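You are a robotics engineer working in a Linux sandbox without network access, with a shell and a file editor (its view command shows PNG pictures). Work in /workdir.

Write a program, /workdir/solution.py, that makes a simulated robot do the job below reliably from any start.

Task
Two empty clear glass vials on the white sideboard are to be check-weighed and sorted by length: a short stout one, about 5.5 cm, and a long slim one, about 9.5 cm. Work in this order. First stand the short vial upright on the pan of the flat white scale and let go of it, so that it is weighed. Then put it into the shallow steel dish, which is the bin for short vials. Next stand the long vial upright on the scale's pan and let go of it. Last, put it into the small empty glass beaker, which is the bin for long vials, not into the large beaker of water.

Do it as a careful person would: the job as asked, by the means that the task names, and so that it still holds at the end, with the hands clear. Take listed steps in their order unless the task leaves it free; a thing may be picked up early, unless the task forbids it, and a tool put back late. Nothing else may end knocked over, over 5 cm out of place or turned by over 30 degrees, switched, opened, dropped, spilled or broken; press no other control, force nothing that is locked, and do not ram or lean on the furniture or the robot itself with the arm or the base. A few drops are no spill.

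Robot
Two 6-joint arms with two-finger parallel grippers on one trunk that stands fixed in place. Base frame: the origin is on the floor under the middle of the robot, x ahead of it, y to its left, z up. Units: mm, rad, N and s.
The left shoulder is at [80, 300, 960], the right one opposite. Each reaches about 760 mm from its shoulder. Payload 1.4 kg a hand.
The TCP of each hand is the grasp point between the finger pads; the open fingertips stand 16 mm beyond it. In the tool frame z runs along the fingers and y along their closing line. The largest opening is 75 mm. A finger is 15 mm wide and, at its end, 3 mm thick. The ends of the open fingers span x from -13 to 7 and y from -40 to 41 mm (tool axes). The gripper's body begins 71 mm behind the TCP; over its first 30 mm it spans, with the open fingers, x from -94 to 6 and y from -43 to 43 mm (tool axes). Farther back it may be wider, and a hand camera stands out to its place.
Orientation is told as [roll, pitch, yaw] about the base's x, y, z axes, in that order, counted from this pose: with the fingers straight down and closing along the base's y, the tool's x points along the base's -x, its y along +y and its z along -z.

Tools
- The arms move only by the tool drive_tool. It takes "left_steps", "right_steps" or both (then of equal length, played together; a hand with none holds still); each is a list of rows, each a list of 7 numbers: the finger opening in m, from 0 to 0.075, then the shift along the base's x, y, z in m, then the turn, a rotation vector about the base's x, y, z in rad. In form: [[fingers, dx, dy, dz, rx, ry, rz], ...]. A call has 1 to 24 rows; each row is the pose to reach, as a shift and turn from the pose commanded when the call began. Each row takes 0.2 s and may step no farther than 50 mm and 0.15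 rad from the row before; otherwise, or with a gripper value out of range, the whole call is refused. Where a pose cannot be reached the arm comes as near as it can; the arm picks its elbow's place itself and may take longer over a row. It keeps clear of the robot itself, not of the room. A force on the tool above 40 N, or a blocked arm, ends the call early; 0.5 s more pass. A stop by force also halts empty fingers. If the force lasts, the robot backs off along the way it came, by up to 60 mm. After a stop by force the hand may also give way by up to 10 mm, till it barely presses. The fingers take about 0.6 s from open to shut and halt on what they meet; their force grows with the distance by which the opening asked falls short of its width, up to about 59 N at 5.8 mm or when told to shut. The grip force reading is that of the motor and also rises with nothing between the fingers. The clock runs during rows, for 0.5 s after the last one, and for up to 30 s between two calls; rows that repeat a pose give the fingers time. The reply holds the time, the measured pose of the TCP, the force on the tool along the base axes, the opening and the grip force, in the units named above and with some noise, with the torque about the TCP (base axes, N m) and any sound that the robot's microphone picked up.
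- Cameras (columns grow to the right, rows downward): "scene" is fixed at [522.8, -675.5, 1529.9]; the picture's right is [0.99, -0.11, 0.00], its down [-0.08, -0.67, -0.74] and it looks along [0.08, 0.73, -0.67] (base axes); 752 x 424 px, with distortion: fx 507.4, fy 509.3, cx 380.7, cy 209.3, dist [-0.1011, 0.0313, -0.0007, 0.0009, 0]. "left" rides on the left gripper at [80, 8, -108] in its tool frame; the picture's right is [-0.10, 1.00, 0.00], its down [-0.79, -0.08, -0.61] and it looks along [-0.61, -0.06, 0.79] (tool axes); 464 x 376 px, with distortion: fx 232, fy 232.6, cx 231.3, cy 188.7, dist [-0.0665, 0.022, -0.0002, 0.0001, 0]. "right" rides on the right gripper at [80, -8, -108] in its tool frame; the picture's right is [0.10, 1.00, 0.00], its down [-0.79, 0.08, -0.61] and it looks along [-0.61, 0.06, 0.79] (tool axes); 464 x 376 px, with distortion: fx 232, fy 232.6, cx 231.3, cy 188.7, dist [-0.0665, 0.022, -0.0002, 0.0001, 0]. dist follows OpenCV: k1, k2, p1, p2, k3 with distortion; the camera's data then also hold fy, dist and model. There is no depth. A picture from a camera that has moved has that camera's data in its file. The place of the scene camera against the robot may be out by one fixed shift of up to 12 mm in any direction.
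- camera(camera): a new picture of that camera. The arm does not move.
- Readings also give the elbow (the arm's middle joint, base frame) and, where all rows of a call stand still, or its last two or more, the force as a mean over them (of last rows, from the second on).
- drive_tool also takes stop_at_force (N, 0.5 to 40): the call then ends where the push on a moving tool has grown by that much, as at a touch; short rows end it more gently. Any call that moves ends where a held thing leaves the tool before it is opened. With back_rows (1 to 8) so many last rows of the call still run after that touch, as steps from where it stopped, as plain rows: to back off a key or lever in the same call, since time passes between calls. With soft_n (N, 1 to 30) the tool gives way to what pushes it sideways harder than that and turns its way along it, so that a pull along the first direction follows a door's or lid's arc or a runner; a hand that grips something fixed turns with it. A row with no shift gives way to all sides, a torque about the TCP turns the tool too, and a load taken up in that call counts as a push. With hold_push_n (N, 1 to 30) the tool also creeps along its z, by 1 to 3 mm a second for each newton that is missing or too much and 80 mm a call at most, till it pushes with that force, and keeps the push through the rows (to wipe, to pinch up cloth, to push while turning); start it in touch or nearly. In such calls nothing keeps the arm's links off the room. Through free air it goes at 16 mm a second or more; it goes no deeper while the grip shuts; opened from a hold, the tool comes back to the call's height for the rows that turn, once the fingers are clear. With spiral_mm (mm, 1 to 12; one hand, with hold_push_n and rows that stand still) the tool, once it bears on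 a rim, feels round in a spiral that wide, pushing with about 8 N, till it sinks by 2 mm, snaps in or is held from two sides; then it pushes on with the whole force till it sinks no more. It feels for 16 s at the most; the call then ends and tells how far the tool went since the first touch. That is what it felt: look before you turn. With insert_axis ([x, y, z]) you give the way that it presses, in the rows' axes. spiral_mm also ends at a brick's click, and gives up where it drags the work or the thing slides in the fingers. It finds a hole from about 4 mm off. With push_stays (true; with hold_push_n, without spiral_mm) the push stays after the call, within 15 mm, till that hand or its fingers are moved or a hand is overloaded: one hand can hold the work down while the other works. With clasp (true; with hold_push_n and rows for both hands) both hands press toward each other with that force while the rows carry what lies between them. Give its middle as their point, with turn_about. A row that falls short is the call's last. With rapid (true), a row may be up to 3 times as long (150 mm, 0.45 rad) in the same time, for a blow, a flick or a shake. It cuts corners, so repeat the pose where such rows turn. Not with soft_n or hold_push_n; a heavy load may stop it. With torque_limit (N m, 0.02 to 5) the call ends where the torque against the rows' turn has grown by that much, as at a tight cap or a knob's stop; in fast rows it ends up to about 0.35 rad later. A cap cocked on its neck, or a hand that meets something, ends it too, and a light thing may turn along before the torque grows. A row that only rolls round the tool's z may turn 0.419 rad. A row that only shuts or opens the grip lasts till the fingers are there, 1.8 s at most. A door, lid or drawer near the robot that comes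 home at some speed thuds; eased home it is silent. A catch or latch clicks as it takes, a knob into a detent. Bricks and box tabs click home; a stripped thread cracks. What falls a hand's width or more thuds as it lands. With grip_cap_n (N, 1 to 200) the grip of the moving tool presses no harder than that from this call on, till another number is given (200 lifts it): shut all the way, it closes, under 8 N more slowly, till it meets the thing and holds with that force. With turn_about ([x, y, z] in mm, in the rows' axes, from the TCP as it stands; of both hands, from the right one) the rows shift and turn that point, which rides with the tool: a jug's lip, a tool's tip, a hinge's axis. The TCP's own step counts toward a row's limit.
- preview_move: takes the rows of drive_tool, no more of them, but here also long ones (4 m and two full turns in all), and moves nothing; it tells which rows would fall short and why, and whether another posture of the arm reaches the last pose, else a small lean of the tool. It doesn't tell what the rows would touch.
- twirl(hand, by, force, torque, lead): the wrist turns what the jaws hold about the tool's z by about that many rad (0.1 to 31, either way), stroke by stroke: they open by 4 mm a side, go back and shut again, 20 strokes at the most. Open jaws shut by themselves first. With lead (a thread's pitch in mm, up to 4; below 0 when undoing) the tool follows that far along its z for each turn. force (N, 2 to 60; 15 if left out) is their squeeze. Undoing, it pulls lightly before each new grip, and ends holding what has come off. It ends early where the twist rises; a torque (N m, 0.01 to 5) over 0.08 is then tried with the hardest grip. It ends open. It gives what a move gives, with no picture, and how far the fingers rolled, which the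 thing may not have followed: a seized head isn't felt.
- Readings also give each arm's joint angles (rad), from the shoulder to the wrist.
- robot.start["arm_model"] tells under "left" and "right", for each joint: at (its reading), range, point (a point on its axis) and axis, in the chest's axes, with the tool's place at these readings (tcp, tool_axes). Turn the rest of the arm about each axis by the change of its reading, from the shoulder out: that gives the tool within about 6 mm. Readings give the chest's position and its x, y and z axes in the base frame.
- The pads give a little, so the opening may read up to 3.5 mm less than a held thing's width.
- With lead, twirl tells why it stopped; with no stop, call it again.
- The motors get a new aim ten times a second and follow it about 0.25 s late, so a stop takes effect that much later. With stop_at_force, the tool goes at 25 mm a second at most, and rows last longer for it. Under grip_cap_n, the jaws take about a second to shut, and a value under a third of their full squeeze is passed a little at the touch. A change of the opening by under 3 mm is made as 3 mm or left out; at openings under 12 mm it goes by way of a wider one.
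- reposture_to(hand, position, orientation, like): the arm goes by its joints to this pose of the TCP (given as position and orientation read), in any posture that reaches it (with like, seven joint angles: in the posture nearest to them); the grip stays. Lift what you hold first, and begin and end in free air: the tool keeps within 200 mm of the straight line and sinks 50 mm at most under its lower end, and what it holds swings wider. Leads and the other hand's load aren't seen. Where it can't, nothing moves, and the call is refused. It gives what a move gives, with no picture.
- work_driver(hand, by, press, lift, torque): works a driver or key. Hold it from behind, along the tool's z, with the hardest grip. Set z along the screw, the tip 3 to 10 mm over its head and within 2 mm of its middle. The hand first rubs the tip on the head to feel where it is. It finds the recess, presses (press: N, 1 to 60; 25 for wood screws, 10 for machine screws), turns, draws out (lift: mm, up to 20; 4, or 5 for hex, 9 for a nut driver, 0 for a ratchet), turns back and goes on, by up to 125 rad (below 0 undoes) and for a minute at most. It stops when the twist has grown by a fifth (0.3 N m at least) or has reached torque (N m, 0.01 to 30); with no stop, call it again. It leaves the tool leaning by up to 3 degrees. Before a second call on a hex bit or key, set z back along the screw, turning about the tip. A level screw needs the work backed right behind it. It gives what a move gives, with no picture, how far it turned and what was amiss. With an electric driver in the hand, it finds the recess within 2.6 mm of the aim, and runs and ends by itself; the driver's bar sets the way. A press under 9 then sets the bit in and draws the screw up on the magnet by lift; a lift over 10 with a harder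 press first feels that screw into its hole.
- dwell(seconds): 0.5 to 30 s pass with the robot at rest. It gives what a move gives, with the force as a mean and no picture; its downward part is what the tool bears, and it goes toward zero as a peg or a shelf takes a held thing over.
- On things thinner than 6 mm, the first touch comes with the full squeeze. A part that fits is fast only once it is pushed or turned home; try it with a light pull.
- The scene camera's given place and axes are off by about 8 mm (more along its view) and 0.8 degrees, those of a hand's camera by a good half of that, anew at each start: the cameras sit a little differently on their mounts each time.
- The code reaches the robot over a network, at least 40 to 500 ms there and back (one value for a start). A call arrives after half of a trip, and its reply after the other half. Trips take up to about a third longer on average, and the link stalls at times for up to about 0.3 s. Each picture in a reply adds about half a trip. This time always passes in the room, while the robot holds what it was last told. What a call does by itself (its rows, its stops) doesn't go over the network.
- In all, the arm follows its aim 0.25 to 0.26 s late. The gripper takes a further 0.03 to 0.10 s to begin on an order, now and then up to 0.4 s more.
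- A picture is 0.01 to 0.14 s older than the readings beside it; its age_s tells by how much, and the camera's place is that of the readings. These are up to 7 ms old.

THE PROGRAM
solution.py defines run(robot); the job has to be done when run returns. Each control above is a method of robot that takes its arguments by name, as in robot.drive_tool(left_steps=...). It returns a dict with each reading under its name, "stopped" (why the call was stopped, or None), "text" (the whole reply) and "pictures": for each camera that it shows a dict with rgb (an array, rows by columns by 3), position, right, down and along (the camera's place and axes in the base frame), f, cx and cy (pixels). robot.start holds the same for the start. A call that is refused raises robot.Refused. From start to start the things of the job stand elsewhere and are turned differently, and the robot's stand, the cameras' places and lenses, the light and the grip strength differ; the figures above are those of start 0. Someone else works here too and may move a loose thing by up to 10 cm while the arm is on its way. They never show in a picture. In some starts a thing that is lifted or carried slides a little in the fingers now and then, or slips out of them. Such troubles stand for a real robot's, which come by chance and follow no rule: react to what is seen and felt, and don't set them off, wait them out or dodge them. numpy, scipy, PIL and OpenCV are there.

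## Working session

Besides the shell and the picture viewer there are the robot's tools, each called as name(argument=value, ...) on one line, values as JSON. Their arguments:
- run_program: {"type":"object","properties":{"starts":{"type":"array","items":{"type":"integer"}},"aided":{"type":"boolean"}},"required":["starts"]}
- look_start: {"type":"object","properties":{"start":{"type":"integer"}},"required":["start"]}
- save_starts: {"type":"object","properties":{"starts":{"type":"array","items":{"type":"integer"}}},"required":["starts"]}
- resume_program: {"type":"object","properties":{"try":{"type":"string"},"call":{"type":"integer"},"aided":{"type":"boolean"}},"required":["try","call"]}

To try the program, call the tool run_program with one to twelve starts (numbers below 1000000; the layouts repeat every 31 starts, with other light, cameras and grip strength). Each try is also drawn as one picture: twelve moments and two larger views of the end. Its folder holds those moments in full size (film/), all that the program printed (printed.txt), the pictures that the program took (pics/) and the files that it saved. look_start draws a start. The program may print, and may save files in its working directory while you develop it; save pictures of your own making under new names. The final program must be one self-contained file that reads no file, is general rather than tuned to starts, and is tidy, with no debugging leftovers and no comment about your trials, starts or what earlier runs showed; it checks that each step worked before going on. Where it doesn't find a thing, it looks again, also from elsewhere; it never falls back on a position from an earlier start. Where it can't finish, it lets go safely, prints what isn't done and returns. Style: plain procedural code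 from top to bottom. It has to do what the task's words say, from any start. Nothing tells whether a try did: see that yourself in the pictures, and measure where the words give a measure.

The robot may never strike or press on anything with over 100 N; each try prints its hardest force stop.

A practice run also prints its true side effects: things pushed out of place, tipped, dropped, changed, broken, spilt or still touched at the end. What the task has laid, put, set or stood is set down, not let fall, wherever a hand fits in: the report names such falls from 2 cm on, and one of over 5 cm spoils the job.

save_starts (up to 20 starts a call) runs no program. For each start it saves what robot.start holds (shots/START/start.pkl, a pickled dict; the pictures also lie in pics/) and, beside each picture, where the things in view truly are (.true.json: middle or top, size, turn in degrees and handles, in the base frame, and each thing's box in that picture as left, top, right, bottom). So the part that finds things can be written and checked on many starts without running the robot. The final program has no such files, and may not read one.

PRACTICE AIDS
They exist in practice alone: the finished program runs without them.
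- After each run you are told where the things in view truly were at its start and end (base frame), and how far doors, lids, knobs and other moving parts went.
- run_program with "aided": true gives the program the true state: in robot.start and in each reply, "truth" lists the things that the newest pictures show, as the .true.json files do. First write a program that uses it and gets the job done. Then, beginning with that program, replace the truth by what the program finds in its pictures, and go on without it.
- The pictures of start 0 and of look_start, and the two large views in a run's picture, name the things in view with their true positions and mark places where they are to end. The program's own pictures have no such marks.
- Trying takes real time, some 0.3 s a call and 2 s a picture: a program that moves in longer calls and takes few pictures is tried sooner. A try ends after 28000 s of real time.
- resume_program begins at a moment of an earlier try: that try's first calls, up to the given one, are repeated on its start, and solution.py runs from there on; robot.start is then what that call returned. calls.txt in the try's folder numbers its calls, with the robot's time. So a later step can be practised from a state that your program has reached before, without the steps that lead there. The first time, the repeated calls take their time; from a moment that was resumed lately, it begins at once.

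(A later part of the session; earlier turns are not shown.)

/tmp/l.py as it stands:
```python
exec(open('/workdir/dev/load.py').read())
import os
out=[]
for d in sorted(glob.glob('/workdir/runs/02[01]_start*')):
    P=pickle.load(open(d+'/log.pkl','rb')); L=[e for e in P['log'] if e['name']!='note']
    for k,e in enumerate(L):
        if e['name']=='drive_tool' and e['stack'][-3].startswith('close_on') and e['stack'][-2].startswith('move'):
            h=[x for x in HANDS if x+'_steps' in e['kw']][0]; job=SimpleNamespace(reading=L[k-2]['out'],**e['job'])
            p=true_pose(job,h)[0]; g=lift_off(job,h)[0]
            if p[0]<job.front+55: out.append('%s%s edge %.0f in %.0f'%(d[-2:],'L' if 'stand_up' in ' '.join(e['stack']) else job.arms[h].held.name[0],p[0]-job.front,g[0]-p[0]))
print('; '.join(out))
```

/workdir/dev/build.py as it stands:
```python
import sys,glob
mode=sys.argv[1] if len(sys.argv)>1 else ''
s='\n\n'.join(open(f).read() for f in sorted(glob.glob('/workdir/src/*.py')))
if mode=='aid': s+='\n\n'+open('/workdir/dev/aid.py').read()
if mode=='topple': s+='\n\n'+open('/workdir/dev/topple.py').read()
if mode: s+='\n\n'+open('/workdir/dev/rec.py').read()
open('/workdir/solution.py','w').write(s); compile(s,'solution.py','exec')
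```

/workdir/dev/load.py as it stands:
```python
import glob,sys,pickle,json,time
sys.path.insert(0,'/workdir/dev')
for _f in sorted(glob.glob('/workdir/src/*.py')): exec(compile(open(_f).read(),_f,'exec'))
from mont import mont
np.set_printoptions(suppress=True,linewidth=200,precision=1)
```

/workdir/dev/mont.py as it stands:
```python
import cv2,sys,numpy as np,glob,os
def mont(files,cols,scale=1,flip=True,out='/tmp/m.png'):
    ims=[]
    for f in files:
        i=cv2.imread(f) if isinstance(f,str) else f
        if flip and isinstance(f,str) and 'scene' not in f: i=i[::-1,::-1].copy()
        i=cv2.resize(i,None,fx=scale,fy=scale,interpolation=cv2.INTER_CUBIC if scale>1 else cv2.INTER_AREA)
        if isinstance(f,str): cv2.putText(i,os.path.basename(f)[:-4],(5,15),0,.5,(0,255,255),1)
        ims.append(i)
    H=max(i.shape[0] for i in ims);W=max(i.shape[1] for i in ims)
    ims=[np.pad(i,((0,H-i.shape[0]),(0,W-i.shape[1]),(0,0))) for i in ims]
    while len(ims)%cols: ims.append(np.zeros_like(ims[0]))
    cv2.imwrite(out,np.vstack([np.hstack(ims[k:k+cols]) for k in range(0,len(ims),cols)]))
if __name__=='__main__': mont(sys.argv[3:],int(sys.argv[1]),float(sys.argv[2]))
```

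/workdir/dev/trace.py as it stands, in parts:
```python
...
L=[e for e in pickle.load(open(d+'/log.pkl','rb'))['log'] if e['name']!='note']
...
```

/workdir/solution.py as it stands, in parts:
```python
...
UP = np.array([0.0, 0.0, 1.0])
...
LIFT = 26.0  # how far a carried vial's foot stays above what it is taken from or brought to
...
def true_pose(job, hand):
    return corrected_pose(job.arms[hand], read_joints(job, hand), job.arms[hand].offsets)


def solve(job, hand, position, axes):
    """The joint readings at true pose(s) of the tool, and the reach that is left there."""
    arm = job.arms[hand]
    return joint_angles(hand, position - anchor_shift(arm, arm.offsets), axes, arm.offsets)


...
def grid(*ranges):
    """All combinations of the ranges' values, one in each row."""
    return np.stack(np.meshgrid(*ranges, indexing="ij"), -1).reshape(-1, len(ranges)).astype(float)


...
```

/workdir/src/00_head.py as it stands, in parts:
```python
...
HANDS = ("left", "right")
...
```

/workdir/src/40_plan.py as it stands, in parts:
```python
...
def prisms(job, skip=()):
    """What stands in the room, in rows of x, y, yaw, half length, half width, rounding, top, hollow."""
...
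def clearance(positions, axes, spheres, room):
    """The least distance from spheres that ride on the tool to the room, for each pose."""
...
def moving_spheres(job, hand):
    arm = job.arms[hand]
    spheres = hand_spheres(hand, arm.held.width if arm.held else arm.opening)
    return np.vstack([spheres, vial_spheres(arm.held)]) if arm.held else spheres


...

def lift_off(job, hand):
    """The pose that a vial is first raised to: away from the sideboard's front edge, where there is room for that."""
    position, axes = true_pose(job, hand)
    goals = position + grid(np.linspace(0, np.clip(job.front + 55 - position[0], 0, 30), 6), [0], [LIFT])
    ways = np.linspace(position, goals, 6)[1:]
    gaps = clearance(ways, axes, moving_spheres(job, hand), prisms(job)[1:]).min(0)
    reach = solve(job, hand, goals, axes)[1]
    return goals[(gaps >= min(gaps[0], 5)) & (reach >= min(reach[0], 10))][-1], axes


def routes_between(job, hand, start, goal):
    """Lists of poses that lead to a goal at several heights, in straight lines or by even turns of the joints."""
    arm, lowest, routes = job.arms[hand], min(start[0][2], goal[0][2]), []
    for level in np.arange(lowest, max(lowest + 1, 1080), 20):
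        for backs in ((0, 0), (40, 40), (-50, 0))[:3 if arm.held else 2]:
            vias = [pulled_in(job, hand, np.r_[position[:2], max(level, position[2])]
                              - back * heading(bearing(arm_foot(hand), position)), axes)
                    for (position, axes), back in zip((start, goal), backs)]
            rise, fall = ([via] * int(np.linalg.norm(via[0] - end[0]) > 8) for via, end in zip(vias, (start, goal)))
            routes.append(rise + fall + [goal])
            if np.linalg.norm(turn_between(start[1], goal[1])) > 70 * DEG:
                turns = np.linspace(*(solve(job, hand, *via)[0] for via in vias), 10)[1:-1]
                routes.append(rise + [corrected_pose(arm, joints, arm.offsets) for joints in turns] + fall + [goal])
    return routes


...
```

run_program(starts=[104,115,118,119,122,105], aided=true)

```text
start 104: the program ran to its end; ended at 244 s after 124 calls; force stops 0; side effects: none; picture: runs/033_start104/film.png
truly, at the start (base frame, mm): short glass vial middle [480.0, 183.0, 827.0], turned 9.0 degrees; kitchen scale pan top [648.0, -20.0, 818.0], turned -90.0 degrees; return dish top [637.0, 145.0, 804.0], turned -176.0 degrees; slim glass vial middle [490.0, -127.0, 847.0], turned -160.0 degrees; small beaker middle [785.0, -292.0, 836.0], turned -55.0 degrees; kitchen scale tare button middle [544.0, -75.0, 819.0], slid to -0.0 (shut 0.0, open 2.0); citrus stock bottle middle [680.0, -340.0, 862.0], turned -90.0 degrees; stock bottle cap middle [680.0, -340.0, 918.0], turned -90.0 degrees; cleaner lid middle [646.0, 450.0, 918.0], turned to -0.0 degrees (shut 0.0, open 105.0); ultrasonic cleaner middle [650.0, 450.0, 857.0], turned -90.0 degrees; steel dish middle [637.0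, 145.0, 811.0], turned -176.0 degrees; amber stock bottle middle [680.0, -440.0, 862.0], turned -90.0 degrees; stock bottle cap middle [680.0, -440.0, 918.0], turned -90.0 degrees; kitchen scale middle [630.0, -20.0, 809.0], turned -90.0 degrees; large beaker middle [600.0, 640.0, 862.0], turned -90.0 degrees; top sideboard drawer middle [612.0, 50.0, 630.0], slid to 0.0 (shut 0.0, open 308.0)
truly, at the end (base frame, mm): short glass vial middle [629.0, 143.0, 831.0], turned -16.0 degrees; kitchen scale pan top [648.0, -20.0, 818.0], turned -90.0 degrees; return dish top [637.0, 145.0, 804.0], turned -176.0 degrees; slim glass vial middle [781.0, -290.0, 850.0], turned 156.0 degrees; small beaker middle [785.0, -292.0, 836.0], turned -54.0 degrees; cleaner lid middle [646.0, 450.0, 918.0], turned to -0.0 degrees (shut 0.0, open 105.0); stock bottle cap middle [680.0, -340.0, 918.0], turned -90.0 degrees; stock bottle cap middle [680.0, -440.0, 918.0], turned -90.0 degrees; ultrasonic cleaner middle [650.0, 450.0, 857.0], turned -90.0 degrees; citrus stock bottle middle [680.0, -340.0, 862.0], turned -90.0 degrees; amber stock bottle middle [680.0, -440.0, 862.0], turned -90.0 degrees; kitchen scale tare button middle [544.0, -75.0, 819.0], slid to -0.0 (shut 0.0, open 2.0); steel dish middle [637.0, 145.0, 811.0], turned -176.0 degrees
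truly, parts that move: kitchen scale tare button slides from 0 (shut) to 2 (open) mm: -0 at the start, -0 to -0 on the way, -0 at the end; cleaner lid turns from 0 (shut) to 105 (open) degrees: -0 at the start, -0 to -0 on the way, -0 at the end; top sideboard drawer slides from 0 (shut) to 308 (open) mm: 0 at the start, 0 to 0 on the way, 0 at the end; cleaner start button slides from 0 (shut) to 2 (open) mm: -0 at the start, -0 to -0 on the way, -0 at the end
Done: both vials are weighed and sorted.

start 115: the program ran to its end; ended at 281 s after 130 calls; force stops 0; side effects: none; picture: runs/033_start115/film.png
truly, at the start (base frame, mm): short glass vial middle [539.0, 95.0, 827.0], turned 179.0 degrees; kitchen scale pan top [648.0, -70.0, 818.0], turned -90.0 degrees; return dish top [638.0, 91.0, 804.0], turned 172.0 degrees; slim glass vial middle [476.0, -80.0, 847.0], turned 16.0 degrees; small beaker middle [583.0, -233.0, 836.0], turned -118.0 degrees; kitchen scale tare button middle [544.0, -125.0, 819.0], slid to -0.0 (shut 0.0, open 2.0); cleaner lid middle [646.0, 400.0, 918.0], turned to -0.0 degrees (shut 0.0, open 105.0); ultrasonic cleaner middle [650.0, 400.0, 857.0], turned -90.0 degrees; citrus stock bottle middle [680.0, -390.0, 862.0], turned -90.0 degrees; stock bottle cap middle [680.0, -390.0, 918.0], turned -90.0 degrees; steel dish middle [638.0, 91.0, 811.0], turned 172.0 degrees; kitchen scale middle [630.0, -70.0, 809.0], turned -90.0 degrees; amber stock bottle middle [680.0, -490.0, 862.0], turned -90.0 degrees; stock bottle cap middle [680.0, -490.0, 918.0], turned -90.0 degrees; large beaker middle [600.0, 590.0, 862.0], turned -90.0 degrees; ultrasonic cleaner cord middle [830.0, 267.0, 824.0]
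truly, at the end (base frame, mm): short glass vial middle [636.0, 94.0, 831.0], turned 171.0 degrees; kitchen scale pan top [648.0, -70.0, 818.0], turned -90.0 degrees; return dish top [638.0, 91.0, 804.0], turned 172.0 degrees; slim glass vial middle [589.0, -232.0, 850.0], turned 8.0 degrees; small beaker middle [583.0, -233.0, 836.0], turned -118.0 degrees; cleaner lid middle [646.0, 400.0, 918.0], turned to -0.0 degrees (shut 0.0, open 105.0); stock bottle cap middle [680.0, -390.0, 918.0], turned -90.0 degrees; ultrasonic cleaner middle [650.0, 400.0, 857.0], turned -90.0 degrees; stock bottle cap middle [680.0, -490.0, 918.0], turned -90.0 degrees; citrus stock bottle middle [680.0, -390.0, 862.0], turned -90.0 degrees; kitchen scale tare button middle [544.0, -125.0, 819.0], slid to -0.0 (shut 0.0, open 2.0); amber stock bottle middle [680.0, -490.0, 862.0], turned -90.0 degrees; steel dish middle [638.0, 91.0, 811.0], turned 172.0 degrees; kitchen scale middle [630.0, -70.0, 809.0], turned -90.0 degrees
truly, parts that move: kitchen scale tare button slides from 0 (shut) to 2 (open) mm: -0 at the start, -0 to -0 on the way, -0 at the end; cleaner lid turns from 0 (shut) to 105 (open) degrees: -0 at the start, -0 to -0 on the way, -0 at the end; top sideboard drawer slides from 0 (shut) to 308 (open) mm: 0 at the start, 0 to 0 on the way, 0 at the end; cleaner start button slides from 0 (shut) to 2 (open) mm: -0 at the start, -0 to -0 on the way, -0 at the end; middle sideboard drawer slides from 0 (shut) to 308 (open) mm: 0 at the start, 0 to 0 on the way, 0 at the end
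Done: both vials are weighed and sorted.

start 118: the program ran to its end; ended at 278 s after 130 calls; force stops 0; side effects: none; picture: runs/033_start118/film.png
truly, at the start (base frame, mm): short glass vial middle [482.0, 126.0, 827.0], turned 53.0 degrees; kitchen scale pan top [648.0, -70.0, 818.0], turned -90.0 degrees; return dish top [624.0, 119.0, 804.0], turned 62.0 degrees; slim glass vial middle [503.0, -209.0, 847.0], turned -139.0 degrees; small beaker middle [636.0, -295.0, 836.0], turned -131.0 degrees; kitchen scale tare button middle [544.0, -125.0, 819.0], slid to -0.0 (shut 0.0, open 2.0); cleaner lid middle [646.0, 400.0, 918.0], turned to -0.0 degrees (shut 0.0, open 105.0); ultrasonic cleaner middle [650.0, 400.0, 857.0], turned -90.0 degrees; citrus stock bottle middle [680.0, -390.0, 862.0], turned -90.0 degrees; stock bottle cap middle [680.0, -390.0, 918.0], turned -90.0 degrees; steel dish middle [624.0, 119.0, 811.0], turned 62.0 degrees; kitchen scale middle [630.0, -70.0, 809.0], turned -90.0 degrees; amber stock bottle middle [680.0, -490.0, 862.0], turned -90.0 degrees; stock bottle cap middle [680.0, -490.0, 918.0], turned -90.0 degrees; large beaker middle [600.0, 590.0, 862.0], turned -90.0 degrees; ultrasonic cleaner cord middle [830.0, 267.0, 824.0]
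truly, at the end (base frame, mm): short glass vial middle [628.0, 120.0, 831.0], turned 73.0 degrees; kitchen scale pan top [648.0, -70.0, 818.0], turned -90.0 degrees; return dish top [624.0, 119.0, 804.0], turned 62.0 degrees; slim glass vial middle [641.0, -299.0, 850.0], turned -179.0 degrees; small beaker middle [636.0, -296.0, 836.0], turned -131.0 degrees; cleaner lid middle [646.0, 400.0, 918.0], turned to -0.0 degrees (shut 0.0, open 105.0); stock bottle cap middle [680.0, -390.0, 918.0], turned -90.0 degrees; ultrasonic cleaner middle [650.0, 400.0, 857.0], turned -90.0 degrees; stock bottle cap middle [680.0, -490.0, 918.0], turned -90.0 degrees; citrus stock bottle middle [680.0, -390.0, 862.0], turned -90.0 degrees; kitchen scale tare button middle [544.0, -125.0, 819.0], slid to -0.0 (shut 0.0, open 2.0); amber stock bottle middle [680.0, -490.0, 862.0], turned -90.0 degrees; steel dish middle [624.0, 119.0, 811.0], turned 62.0 degrees; kitchen scale middle [630.0, -70.0, 809.0], turned -90.0 degrees
truly, parts that move: kitchen scale tare button slides from 0 (shut) to 2 (open) mm: -0 at the start, -0 to -0 on the way, -0 at the end; cleaner lid turns from 0 (shut) to 105 (open) degrees: -0 at the start, -0 to -0 on the way, -0 at the end; cleaner start button slides from 0 (shut) to 2 (open) mm: -0 at the start, -0 to -0 on the way, -0 at the end; top sideboard drawer slides from 0 (shut) to 308 (open) mm: 0 at the start, 0 to 0 on the way, 0 at the end
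Done: both vials are weighed and sorted.

start 119: the program ran to its end; ended at 243 s after 126 calls; force stops 0; side effects: none; picture: runs/033_start119/film.png
truly, at the start (base frame, mm): short glass vial middle [535.0, 40.0, 827.0], turned 59.0 degrees; kitchen scale pan top [698.0, -70.0, 818.0], turned -90.0 degrees; return dish top [706.0, 138.0, 804.0], turned 99.0 degrees; slim glass vial middle [546.0, -61.0, 847.0], turned 86.0 degrees; small beaker middle [626.0, -288.0, 836.0], turned 110.0 degrees; kitchen scale tare button middle [594.0, -125.0, 819.0], slid to -0.0 (shut 0.0, open 2.0); cleaner lid middle [696.0, 400.0, 918.0], turned to -0.0 degrees (shut 0.0, open 105.0); ultrasonic cleaner middle [700.0, 400.0, 857.0], turned -90.0 degrees; stock bottle cap middle [730.0, -390.0, 918.0], turned -90.0 degrees; citrus stock bottle middle [730.0, -390.0, 862.0], turned -90.0 degrees; steel dish middle [706.0, 138.0, 811.0], turned 99.0 degrees; kitchen scale middle [680.0, -70.0, 809.0], turned -90.0 degrees; stock bottle cap middle [730.0, -490.0, 918.0], turned -90.0 degrees; amber stock bottle middle [730.0, -490.0, 862.0], turned -90.0 degrees; large beaker middle [650.0, 590.0, 862.0], turned -90.0 degrees
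truly, at the end (base frame, mm): short glass vial middle [705.0, 139.0, 831.0], turned 76.0 degrees; kitchen scale pan top [698.0, -70.0, 818.0], turned -90.0 degrees; return dish top [706.0, 138.0, 804.0], turned 99.0 degrees; slim glass vial middle [634.0, -287.0, 850.0], turned 60.0 degrees; small beaker middle [626.0, -288.0, 836.0], turned 110.0 degrees; cleaner lid middle [696.0, 400.0, 918.0], turned to -0.0 degrees (shut 0.0, open 105.0); ultrasonic cleaner middle [700.0, 400.0, 857.0], turned -90.0 degrees; stock bottle cap middle [730.0, -390.0, 918.0], turned -90.0 degrees; kitchen scale tare button middle [594.0, -125.0, 819.0], slid to -0.0 (shut 0.0, open 2.0); stock bottle cap middle [730.0, -490.0, 918.0], turned -90.0 degrees; citrus stock bottle middle [730.0, -390.0, 862.0], turned -90.0 degrees; large beaker middle [650.0, 590.0, 862.0], turned -90.0 degrees; amber stock bottle middle [730.0, -490.0, 862.0], turned -90.0 degrees; steel dish middle [706.0, 138.0, 811.0], turned 99.0 degrees
truly, parts that move: kitchen scale tare button slides from 0 (shut) to 2 (open) mm: -0 at the start, -0 to -0 on the way, -0 at the end; cleaner lid turns from 0 (shut) to 105 (open) degrees: -0 at the start, -0 to -0 on the way, -0 at the end; cleaner start button slides from 0 (shut) to 2 (open) mm: -0 at the start, -0 to -0 on the way, -0 at the end; top sideboard drawer slides from 0 (shut) to 308 (open) mm: 0 at the start, 0 to 0 on the way, 0 at the end
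Done: both vials are weighed and sorted.

start 122: the program ran to its end; ended at 269 s after 133 calls; force stops 0; side effects: none; picture: runs/033_start122/film.png
truly, at the start (base frame, mm): short glass vial middle [496.0, 68.0, 827.0], turned -71.0 degrees; kitchen scale pan top [648.0, -70.0, 818.0], turned -90.0 degrees; return dish top [604.0, 91.0, 804.0], turned -10.0 degrees; slim glass vial middle [483.0, -289.0, 847.0], turned 164.0 degrees; small beaker middle [715.0, -298.0, 836.0], turned -71.0 degrees; kitchen scale tare button middle [544.0, -125.0, 819.0], slid to -0.0 (shut 0.0, open 2.0); cleaner lid middle [646.0, 400.0, 918.0], turned to -0.0 degrees (shut 0.0, open 105.0); ultrasonic cleaner middle [650.0, 400.0, 857.0], turned -90.0 degrees; stock bottle cap middle [680.0, -390.0, 918.0], turned -90.0 degrees; citrus stock bottle middle [680.0, -390.0, 862.0], turned -90.0 degrees; steel dish middle [604.0, 91.0, 811.0], turned -10.0 degrees; kitchen scale middle [630.0, -70.0, 809.0], turned -90.0 degrees; stock bottle cap middle [680.0, -490.0, 918.0], turned -90.0 degrees; amber stock bottle middle [680.0, -490.0, 862.0], turned -90.0 degrees; large beaker middle [600.0, 590.0, 862.0], turned -90.0 degrees; ultrasonic cleaner cord middle [830.0, 267.0, 824.0]
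truly, at the end (base frame, mm): short glass vial middle [595.0, 95.0, 831.0], turned -52.0 degrees; kitchen scale pan top [648.0, -70.0, 818.0], turned -90.0 degrees; return dish top [608.0, 91.0, 804.0], turned -8.0 degrees; slim glass vial middle [718.0, -300.0, 850.0], turned 170.0 degrees; small beaker middle [715.0, -298.0, 836.0], turned -71.0 degrees; cleaner lid middle [646.0, 400.0, 918.0], turned to -0.0 degrees (shut 0.0, open 105.0); stock bottle cap middle [680.0, -390.0, 918.0], turned -90.0 degrees; ultrasonic cleaner middle [650.0, 400.0, 857.0], turned -90.0 degrees; stock bottle cap middle [680.0, -490.0, 918.0], turned -90.0 degrees; citrus stock bottle middle [680.0, -390.0, 862.0], turned -90.0 degrees; kitchen scale tare button middle [544.0, -125.0, 819.0], slid to -0.0 (shut 0.0, open 2.0); amber stock bottle middle [680.0, -490.0, 862.0], turned -90.0 degrees; steel dish middle [608.0, 91.0, 811.0], turned -8.0 degrees; kitchen scale middle [630.0, -70.0, 809.0], turned -90.0 degrees
truly, parts that move: kitchen scale tare button slides from 0 (shut) to 2 (open) mm: -0 at the start, -0 to -0 on the way, -0 at the end; cleaner lid turns from 0 (shut) to 105 (open) degrees: -0 at the start, -0 to -0 on the way, -0 at the end; cleaner start button slides from 0 (shut) to 2 (open) mm: -0 at the start, -0 to -0 on the way, -0 at the end; top sideboard drawer slides from 0 (shut) to 308 (open) mm: 0 at the start, 0 to 0 on the way, 0 at the end
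Done: both vials are weighed and sorted.

start 105: the program ran to its end; ended at 286 s after 143 calls; force stops 0; side effects: none; picture: runs/033_start105/film.png
truly, at the start (base frame, mm): short glass vial middle [541.0, 47.0, 827.0], turned 88.0 degrees; kitchen scale pan top [698.0, -20.0, 818.0], turned -90.0 degrees; return dish top [670.0, 209.0, 804.0], turned -23.0 degrees; slim glass vial middle [547.0, -168.0, 847.0], turned 119.0 degrees; small beaker middle [657.0, -257.0, 836.0], turned -160.0 degrees; steel dish middle [670.0, 209.0, 811.0], turned -23.0 degrees; kitchen scale tare button middle [594.0, -75.0, 819.0], slid to -0.0 (shut 0.0, open 2.0); cleaner lid middle [696.0, 450.0, 918.0], turned to -0.0 degrees (shut 0.0, open 105.0); citrus stock bottle middle [730.0, -340.0, 862.0], turned -90.0 degrees; stock bottle cap middle [730.0, -340.0, 918.0], turned -90.0 degrees; ultrasonic cleaner middle [700.0, 450.0, 857.0], turned -90.0 degrees; stock bottle cap middle [730.0, -440.0, 918.0], turned -90.0 degrees; kitchen scale middle [680.0, -20.0, 809.0], turned -90.0 degrees; large beaker middle [650.0, 640.0, 862.0], turned -90.0 degrees; top sideboard drawer middle [662.0, 50.0, 630.0], slid to 0.0 (shut 0.0, open 308.0)
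truly, at the end (base frame, mm): short glass vial middle [675.0, 209.0, 831.0], turned 72.0 degrees; kitchen scale pan top [698.0, -20.0, 818.0], turned -90.0 degrees; return dish top [670.0, 209.0, 804.0], turned -23.0 degrees; slim glass vial middle [668.0, -260.0, 850.0], turned 93.0 degrees; small beaker middle [657.0, -257.0, 836.0], turned -160.0 degrees; cleaner lid middle [696.0, 450.0, 918.0], turned to -0.0 degrees (shut 0.0, open 105.0); stock bottle cap middle [730.0, -340.0, 918.0], turned -90.0 degrees; ultrasonic cleaner middle [700.0, 450.0, 857.0], turned -90.0 degrees; stock bottle cap middle [730.0, -440.0, 918.0], turned -90.0 degrees; citrus stock bottle middle [730.0, -340.0, 862.0], turned -90.0 degrees; steel dish middle [670.0, 209.0, 811.0], turned -23.0 degrees; amber stock bottle middle [730.0, -440.0, 862.0], turned -90.0 degrees; kitchen scale tare button middle [594.0, -75.0, 819.0], slid to -0.0 (shut 0.0, open 2.0); large beaker middle [650.0, 640.0, 862.0], turned -90.0 degrees
truly, parts that move: kitchen scale tare button slides from 0 (shut) to 2 (open) mm: -0 at the start, -0 to -0 on the way, -0 at the end; cleaner lid turns from 0 (shut) to 105 (open) degrees: -0 at the start, -0 to -0 on the way, -0 at the end; top sideboard drawer slides from 0 (shut) to 308 (open) mm: 0 at the start, 0 to 0 on the way, 0 at the end; cleaner start button slides from 0 (shut) to 2 (open) mm: -0 at the start, -0 to -0 on the way, -0 at the end
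Done: both vials are weighed and sorted.
```

```bash
cd /workdir; cat > /tmp/l2.py <<'EOF'
exec(open('/workdir/dev/load.py').read())
TN={'short vial':'short glass vial','long vial':'slim glass vial'}
np.set_printoptions(precision=0,suppress=True)
for d in sorted(glob.glob('/workdir/runs/%s_start*'%sys.argv[1])):
    P=pickle.load(open(d+'/log.pkl','rb')); L=[e for e in P['log'] if e['name']!='note']; out=[]; last={}
    for k,e in enumerate(L):
        if e['name']=='drive_tool' and e['stack'][-3].startswith('close_on') and e['stack'][-2].startswith('move') and L[k+1]['name']=='camera':
            h=[x for x in HANDS if x+'_steps' in e['kw']][0]; n=TN[e['job']['arms'][h].held.name]
            a,b=([t for t in L[j]['out']['truth'] if t['name']==n][0] for j in (k-1,k+1)); out.append('%s %s t%d>%d'%(n[1],np.array(b['centre'])-a['centre'],a['tilt'],b['tilt']))
        for t in e['out'].get('truth') or []:
            if t['name'] in('steel dish','small beaker','kitchen scale'):
                c=np.array(t['centre'],float)
                if t['name'] in last and np.linalg.norm(c-last[t['name']][0])>1.9: out.append('MOVED %s %s between %d..%d %s'%(t['name'],c-last[t['name']][0],last[t['name']][1],k+1,[s.split(':')[0] for s in e['stack']][1:4]))
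                last[t['name']]=(c,k+1)
    print(d[-3:],'; '.join(out))
EOF
python3 /tmp/l2.py 033; cat dev/trace.py | head -8 | cut -c1-160
```

```text
104 h [27.  0. 23.] t0>0; h [-3.  1.  8.] t0>3; l [27.  0. 25.] t0>1; l [-2. -2. 21.] t0>1
105 h [ 5. -1. 24.] t1>1; h [-1.  0. 25.] t0>0; l [20.  1. 24.] t1>0; l [1. 1. 5.] t0>11
115 h [-2. -1. 25.] t0>0; h [-1.  0. 24.] t1>1; l [22. -1. 24.] t1>1; l [-2. -1. 23.] t0>1
118 h [27.  1. 24.] t1>1; h [ 0.  0. 26.] t0>0; l [17.  2. 25.] t2>2; l [-1. -1. 23.] t1>1
119 h [27. -1. 24.] t0>0; h [ 0.  1. 28.] t0>0; l [ 2.  1. 22.] t1>1; l [-1.  0. 23.] t0>0
122 h [19. -1. 10.] t0>13; MOVED steel dish [4. 0. 0.] between 28..29 ['take', 'close_on', 'move']; h [-1.  0. 23.] t0>0; l [28.  0. 25.] t0>0; l [-2. -1. 23.] t1>1
# usage: trace.py rundir from to s,l,b,d : per-call trace (true pose, aim - read) with truth
exec(open('/workdir/dev/load.py').read())
d=sys.argv[1]; a=int(sys.argv[2]); b=int(sys.argv[3]); names=sys.argv[4].split(',')
N={'s':'short glass vial','l':'slim glass vial','b':'small beaker','d':'steel dish'}
L=[e for e in pickle.load(open(d+'/log.pkl','rb'))['log'] if e['name']!='note']
for k in range(a,min(b,len(L))+1):
    e=L[k-1]; o=e['out']
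    if e['name']!='drive_tool': print(k,e['name'],e['kw']); continue
```

```bash
cd /workdir; python3 - <<'EOF'
p='src/40_plan.py'; s=open(p).read()
a=s.index('def lift_off('); b=s.index('def routes_between(')
s=s[:a]+'''def lift_off(job, hand):
    """The pose that a vial is first raised to: away from the sideboard's front edge, where nothing is in the way."""
    position, axes = true_pose(job, hand)
    places = position + grid(np.linspace(0, np.clip(job.front + 55 - position[0], 0, 30), 7), [0], [0])
    gaps = np.minimum.accumulate(clearance(places, axes, moving_spheres(job, hand), prisms(job)[1:]))
    reach = solve(job, hand, places + LIFT * UP, axes)[1]
    return places[(gaps >= min(gaps[0], 6)) & (reach >= min(reach[0], 10))][-1] + LIFT * UP, axes


'''+s[b:]
open(p,'w').write(s)
EOF
sed -i 's/02\[01\]_start/0[23][013]_start/' /tmp/l.py; python3 /tmp/l.py; python3 dev/build.py; awk 'length>120' solution.py | wc -l
```

```text
0Traceback (most recent call last):
  File "/tmp/l.py", line 5, in <module>
    P=pickle.load(open(d+'/log.pkl','rb')); L=[e for e in P['log'] if e['name']!='note']
                  ~~~~^^^^^^^^^^^^^^^^^^^
FileNotFoundError: [Errno 2] No such file or directory: '/workdir/runs/030_start84/log.pkl'
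```

```bash
cd /workdir; sed -i "s#glob.glob('/workdir/runs/0\[23\]\[013\]_start\*')#glob.glob('/workdir/runs/02[01]_start*')+glob.glob('/workdir/runs/033_start*')#" /tmp/l.py; python3 /tmp/l.py
```

```text
56s edge 15 in 30; 56L edge 6 in 30; 56l edge 34 in 21; 56L edge 26 in 29; 57s edge 18 in 30; 57L edge 33 in 0; 57L edge 26 in 29; 65s edge 28 in 27; 65L edge 36 in 19; 65L edge 39 in 11; 65l edge 31 in 16; 65L edge 32 in 23; 65L edge 26 in 29; 66s edge 37 in 18; 66L edge 52 in 3; 66L edge 24 in 30; 66l edge 52 in 3; 68L edge 49 in 6; 69l edge 25 in 0; 70l edge 31 in 24; 73s edge 15 in 30; 73l edge 24 in 30; 74s edge 23 in 5; 74l edge 29 in 26; 75s edge 41 in 14; 75l edge 32 in 0; 76s edge 48 in 7; 76l edge 44 in 11; 04s edge 15 in 30; 04l edge 25 in 30; 05s edge 22 in 5; 05l edge 32 in 23; 15l edge 7 in 20; 18s edge 15 in 30; 18l edge 36 in 19; 19s edge 17 in 30; 19l edge 31 in 0; 22s edge 25 in 15; 22l edge 15 in 30
```

```bash
cd /workdir; python3 dev/build.py; grep -c "_LOG\|truth" solution.py; mkdir -p dev/old11; cp src/*.py dev/old11/; md5sum solution.py
```

```text
0
e98e20769a015bd7861e744e867f0761  solution.py
```

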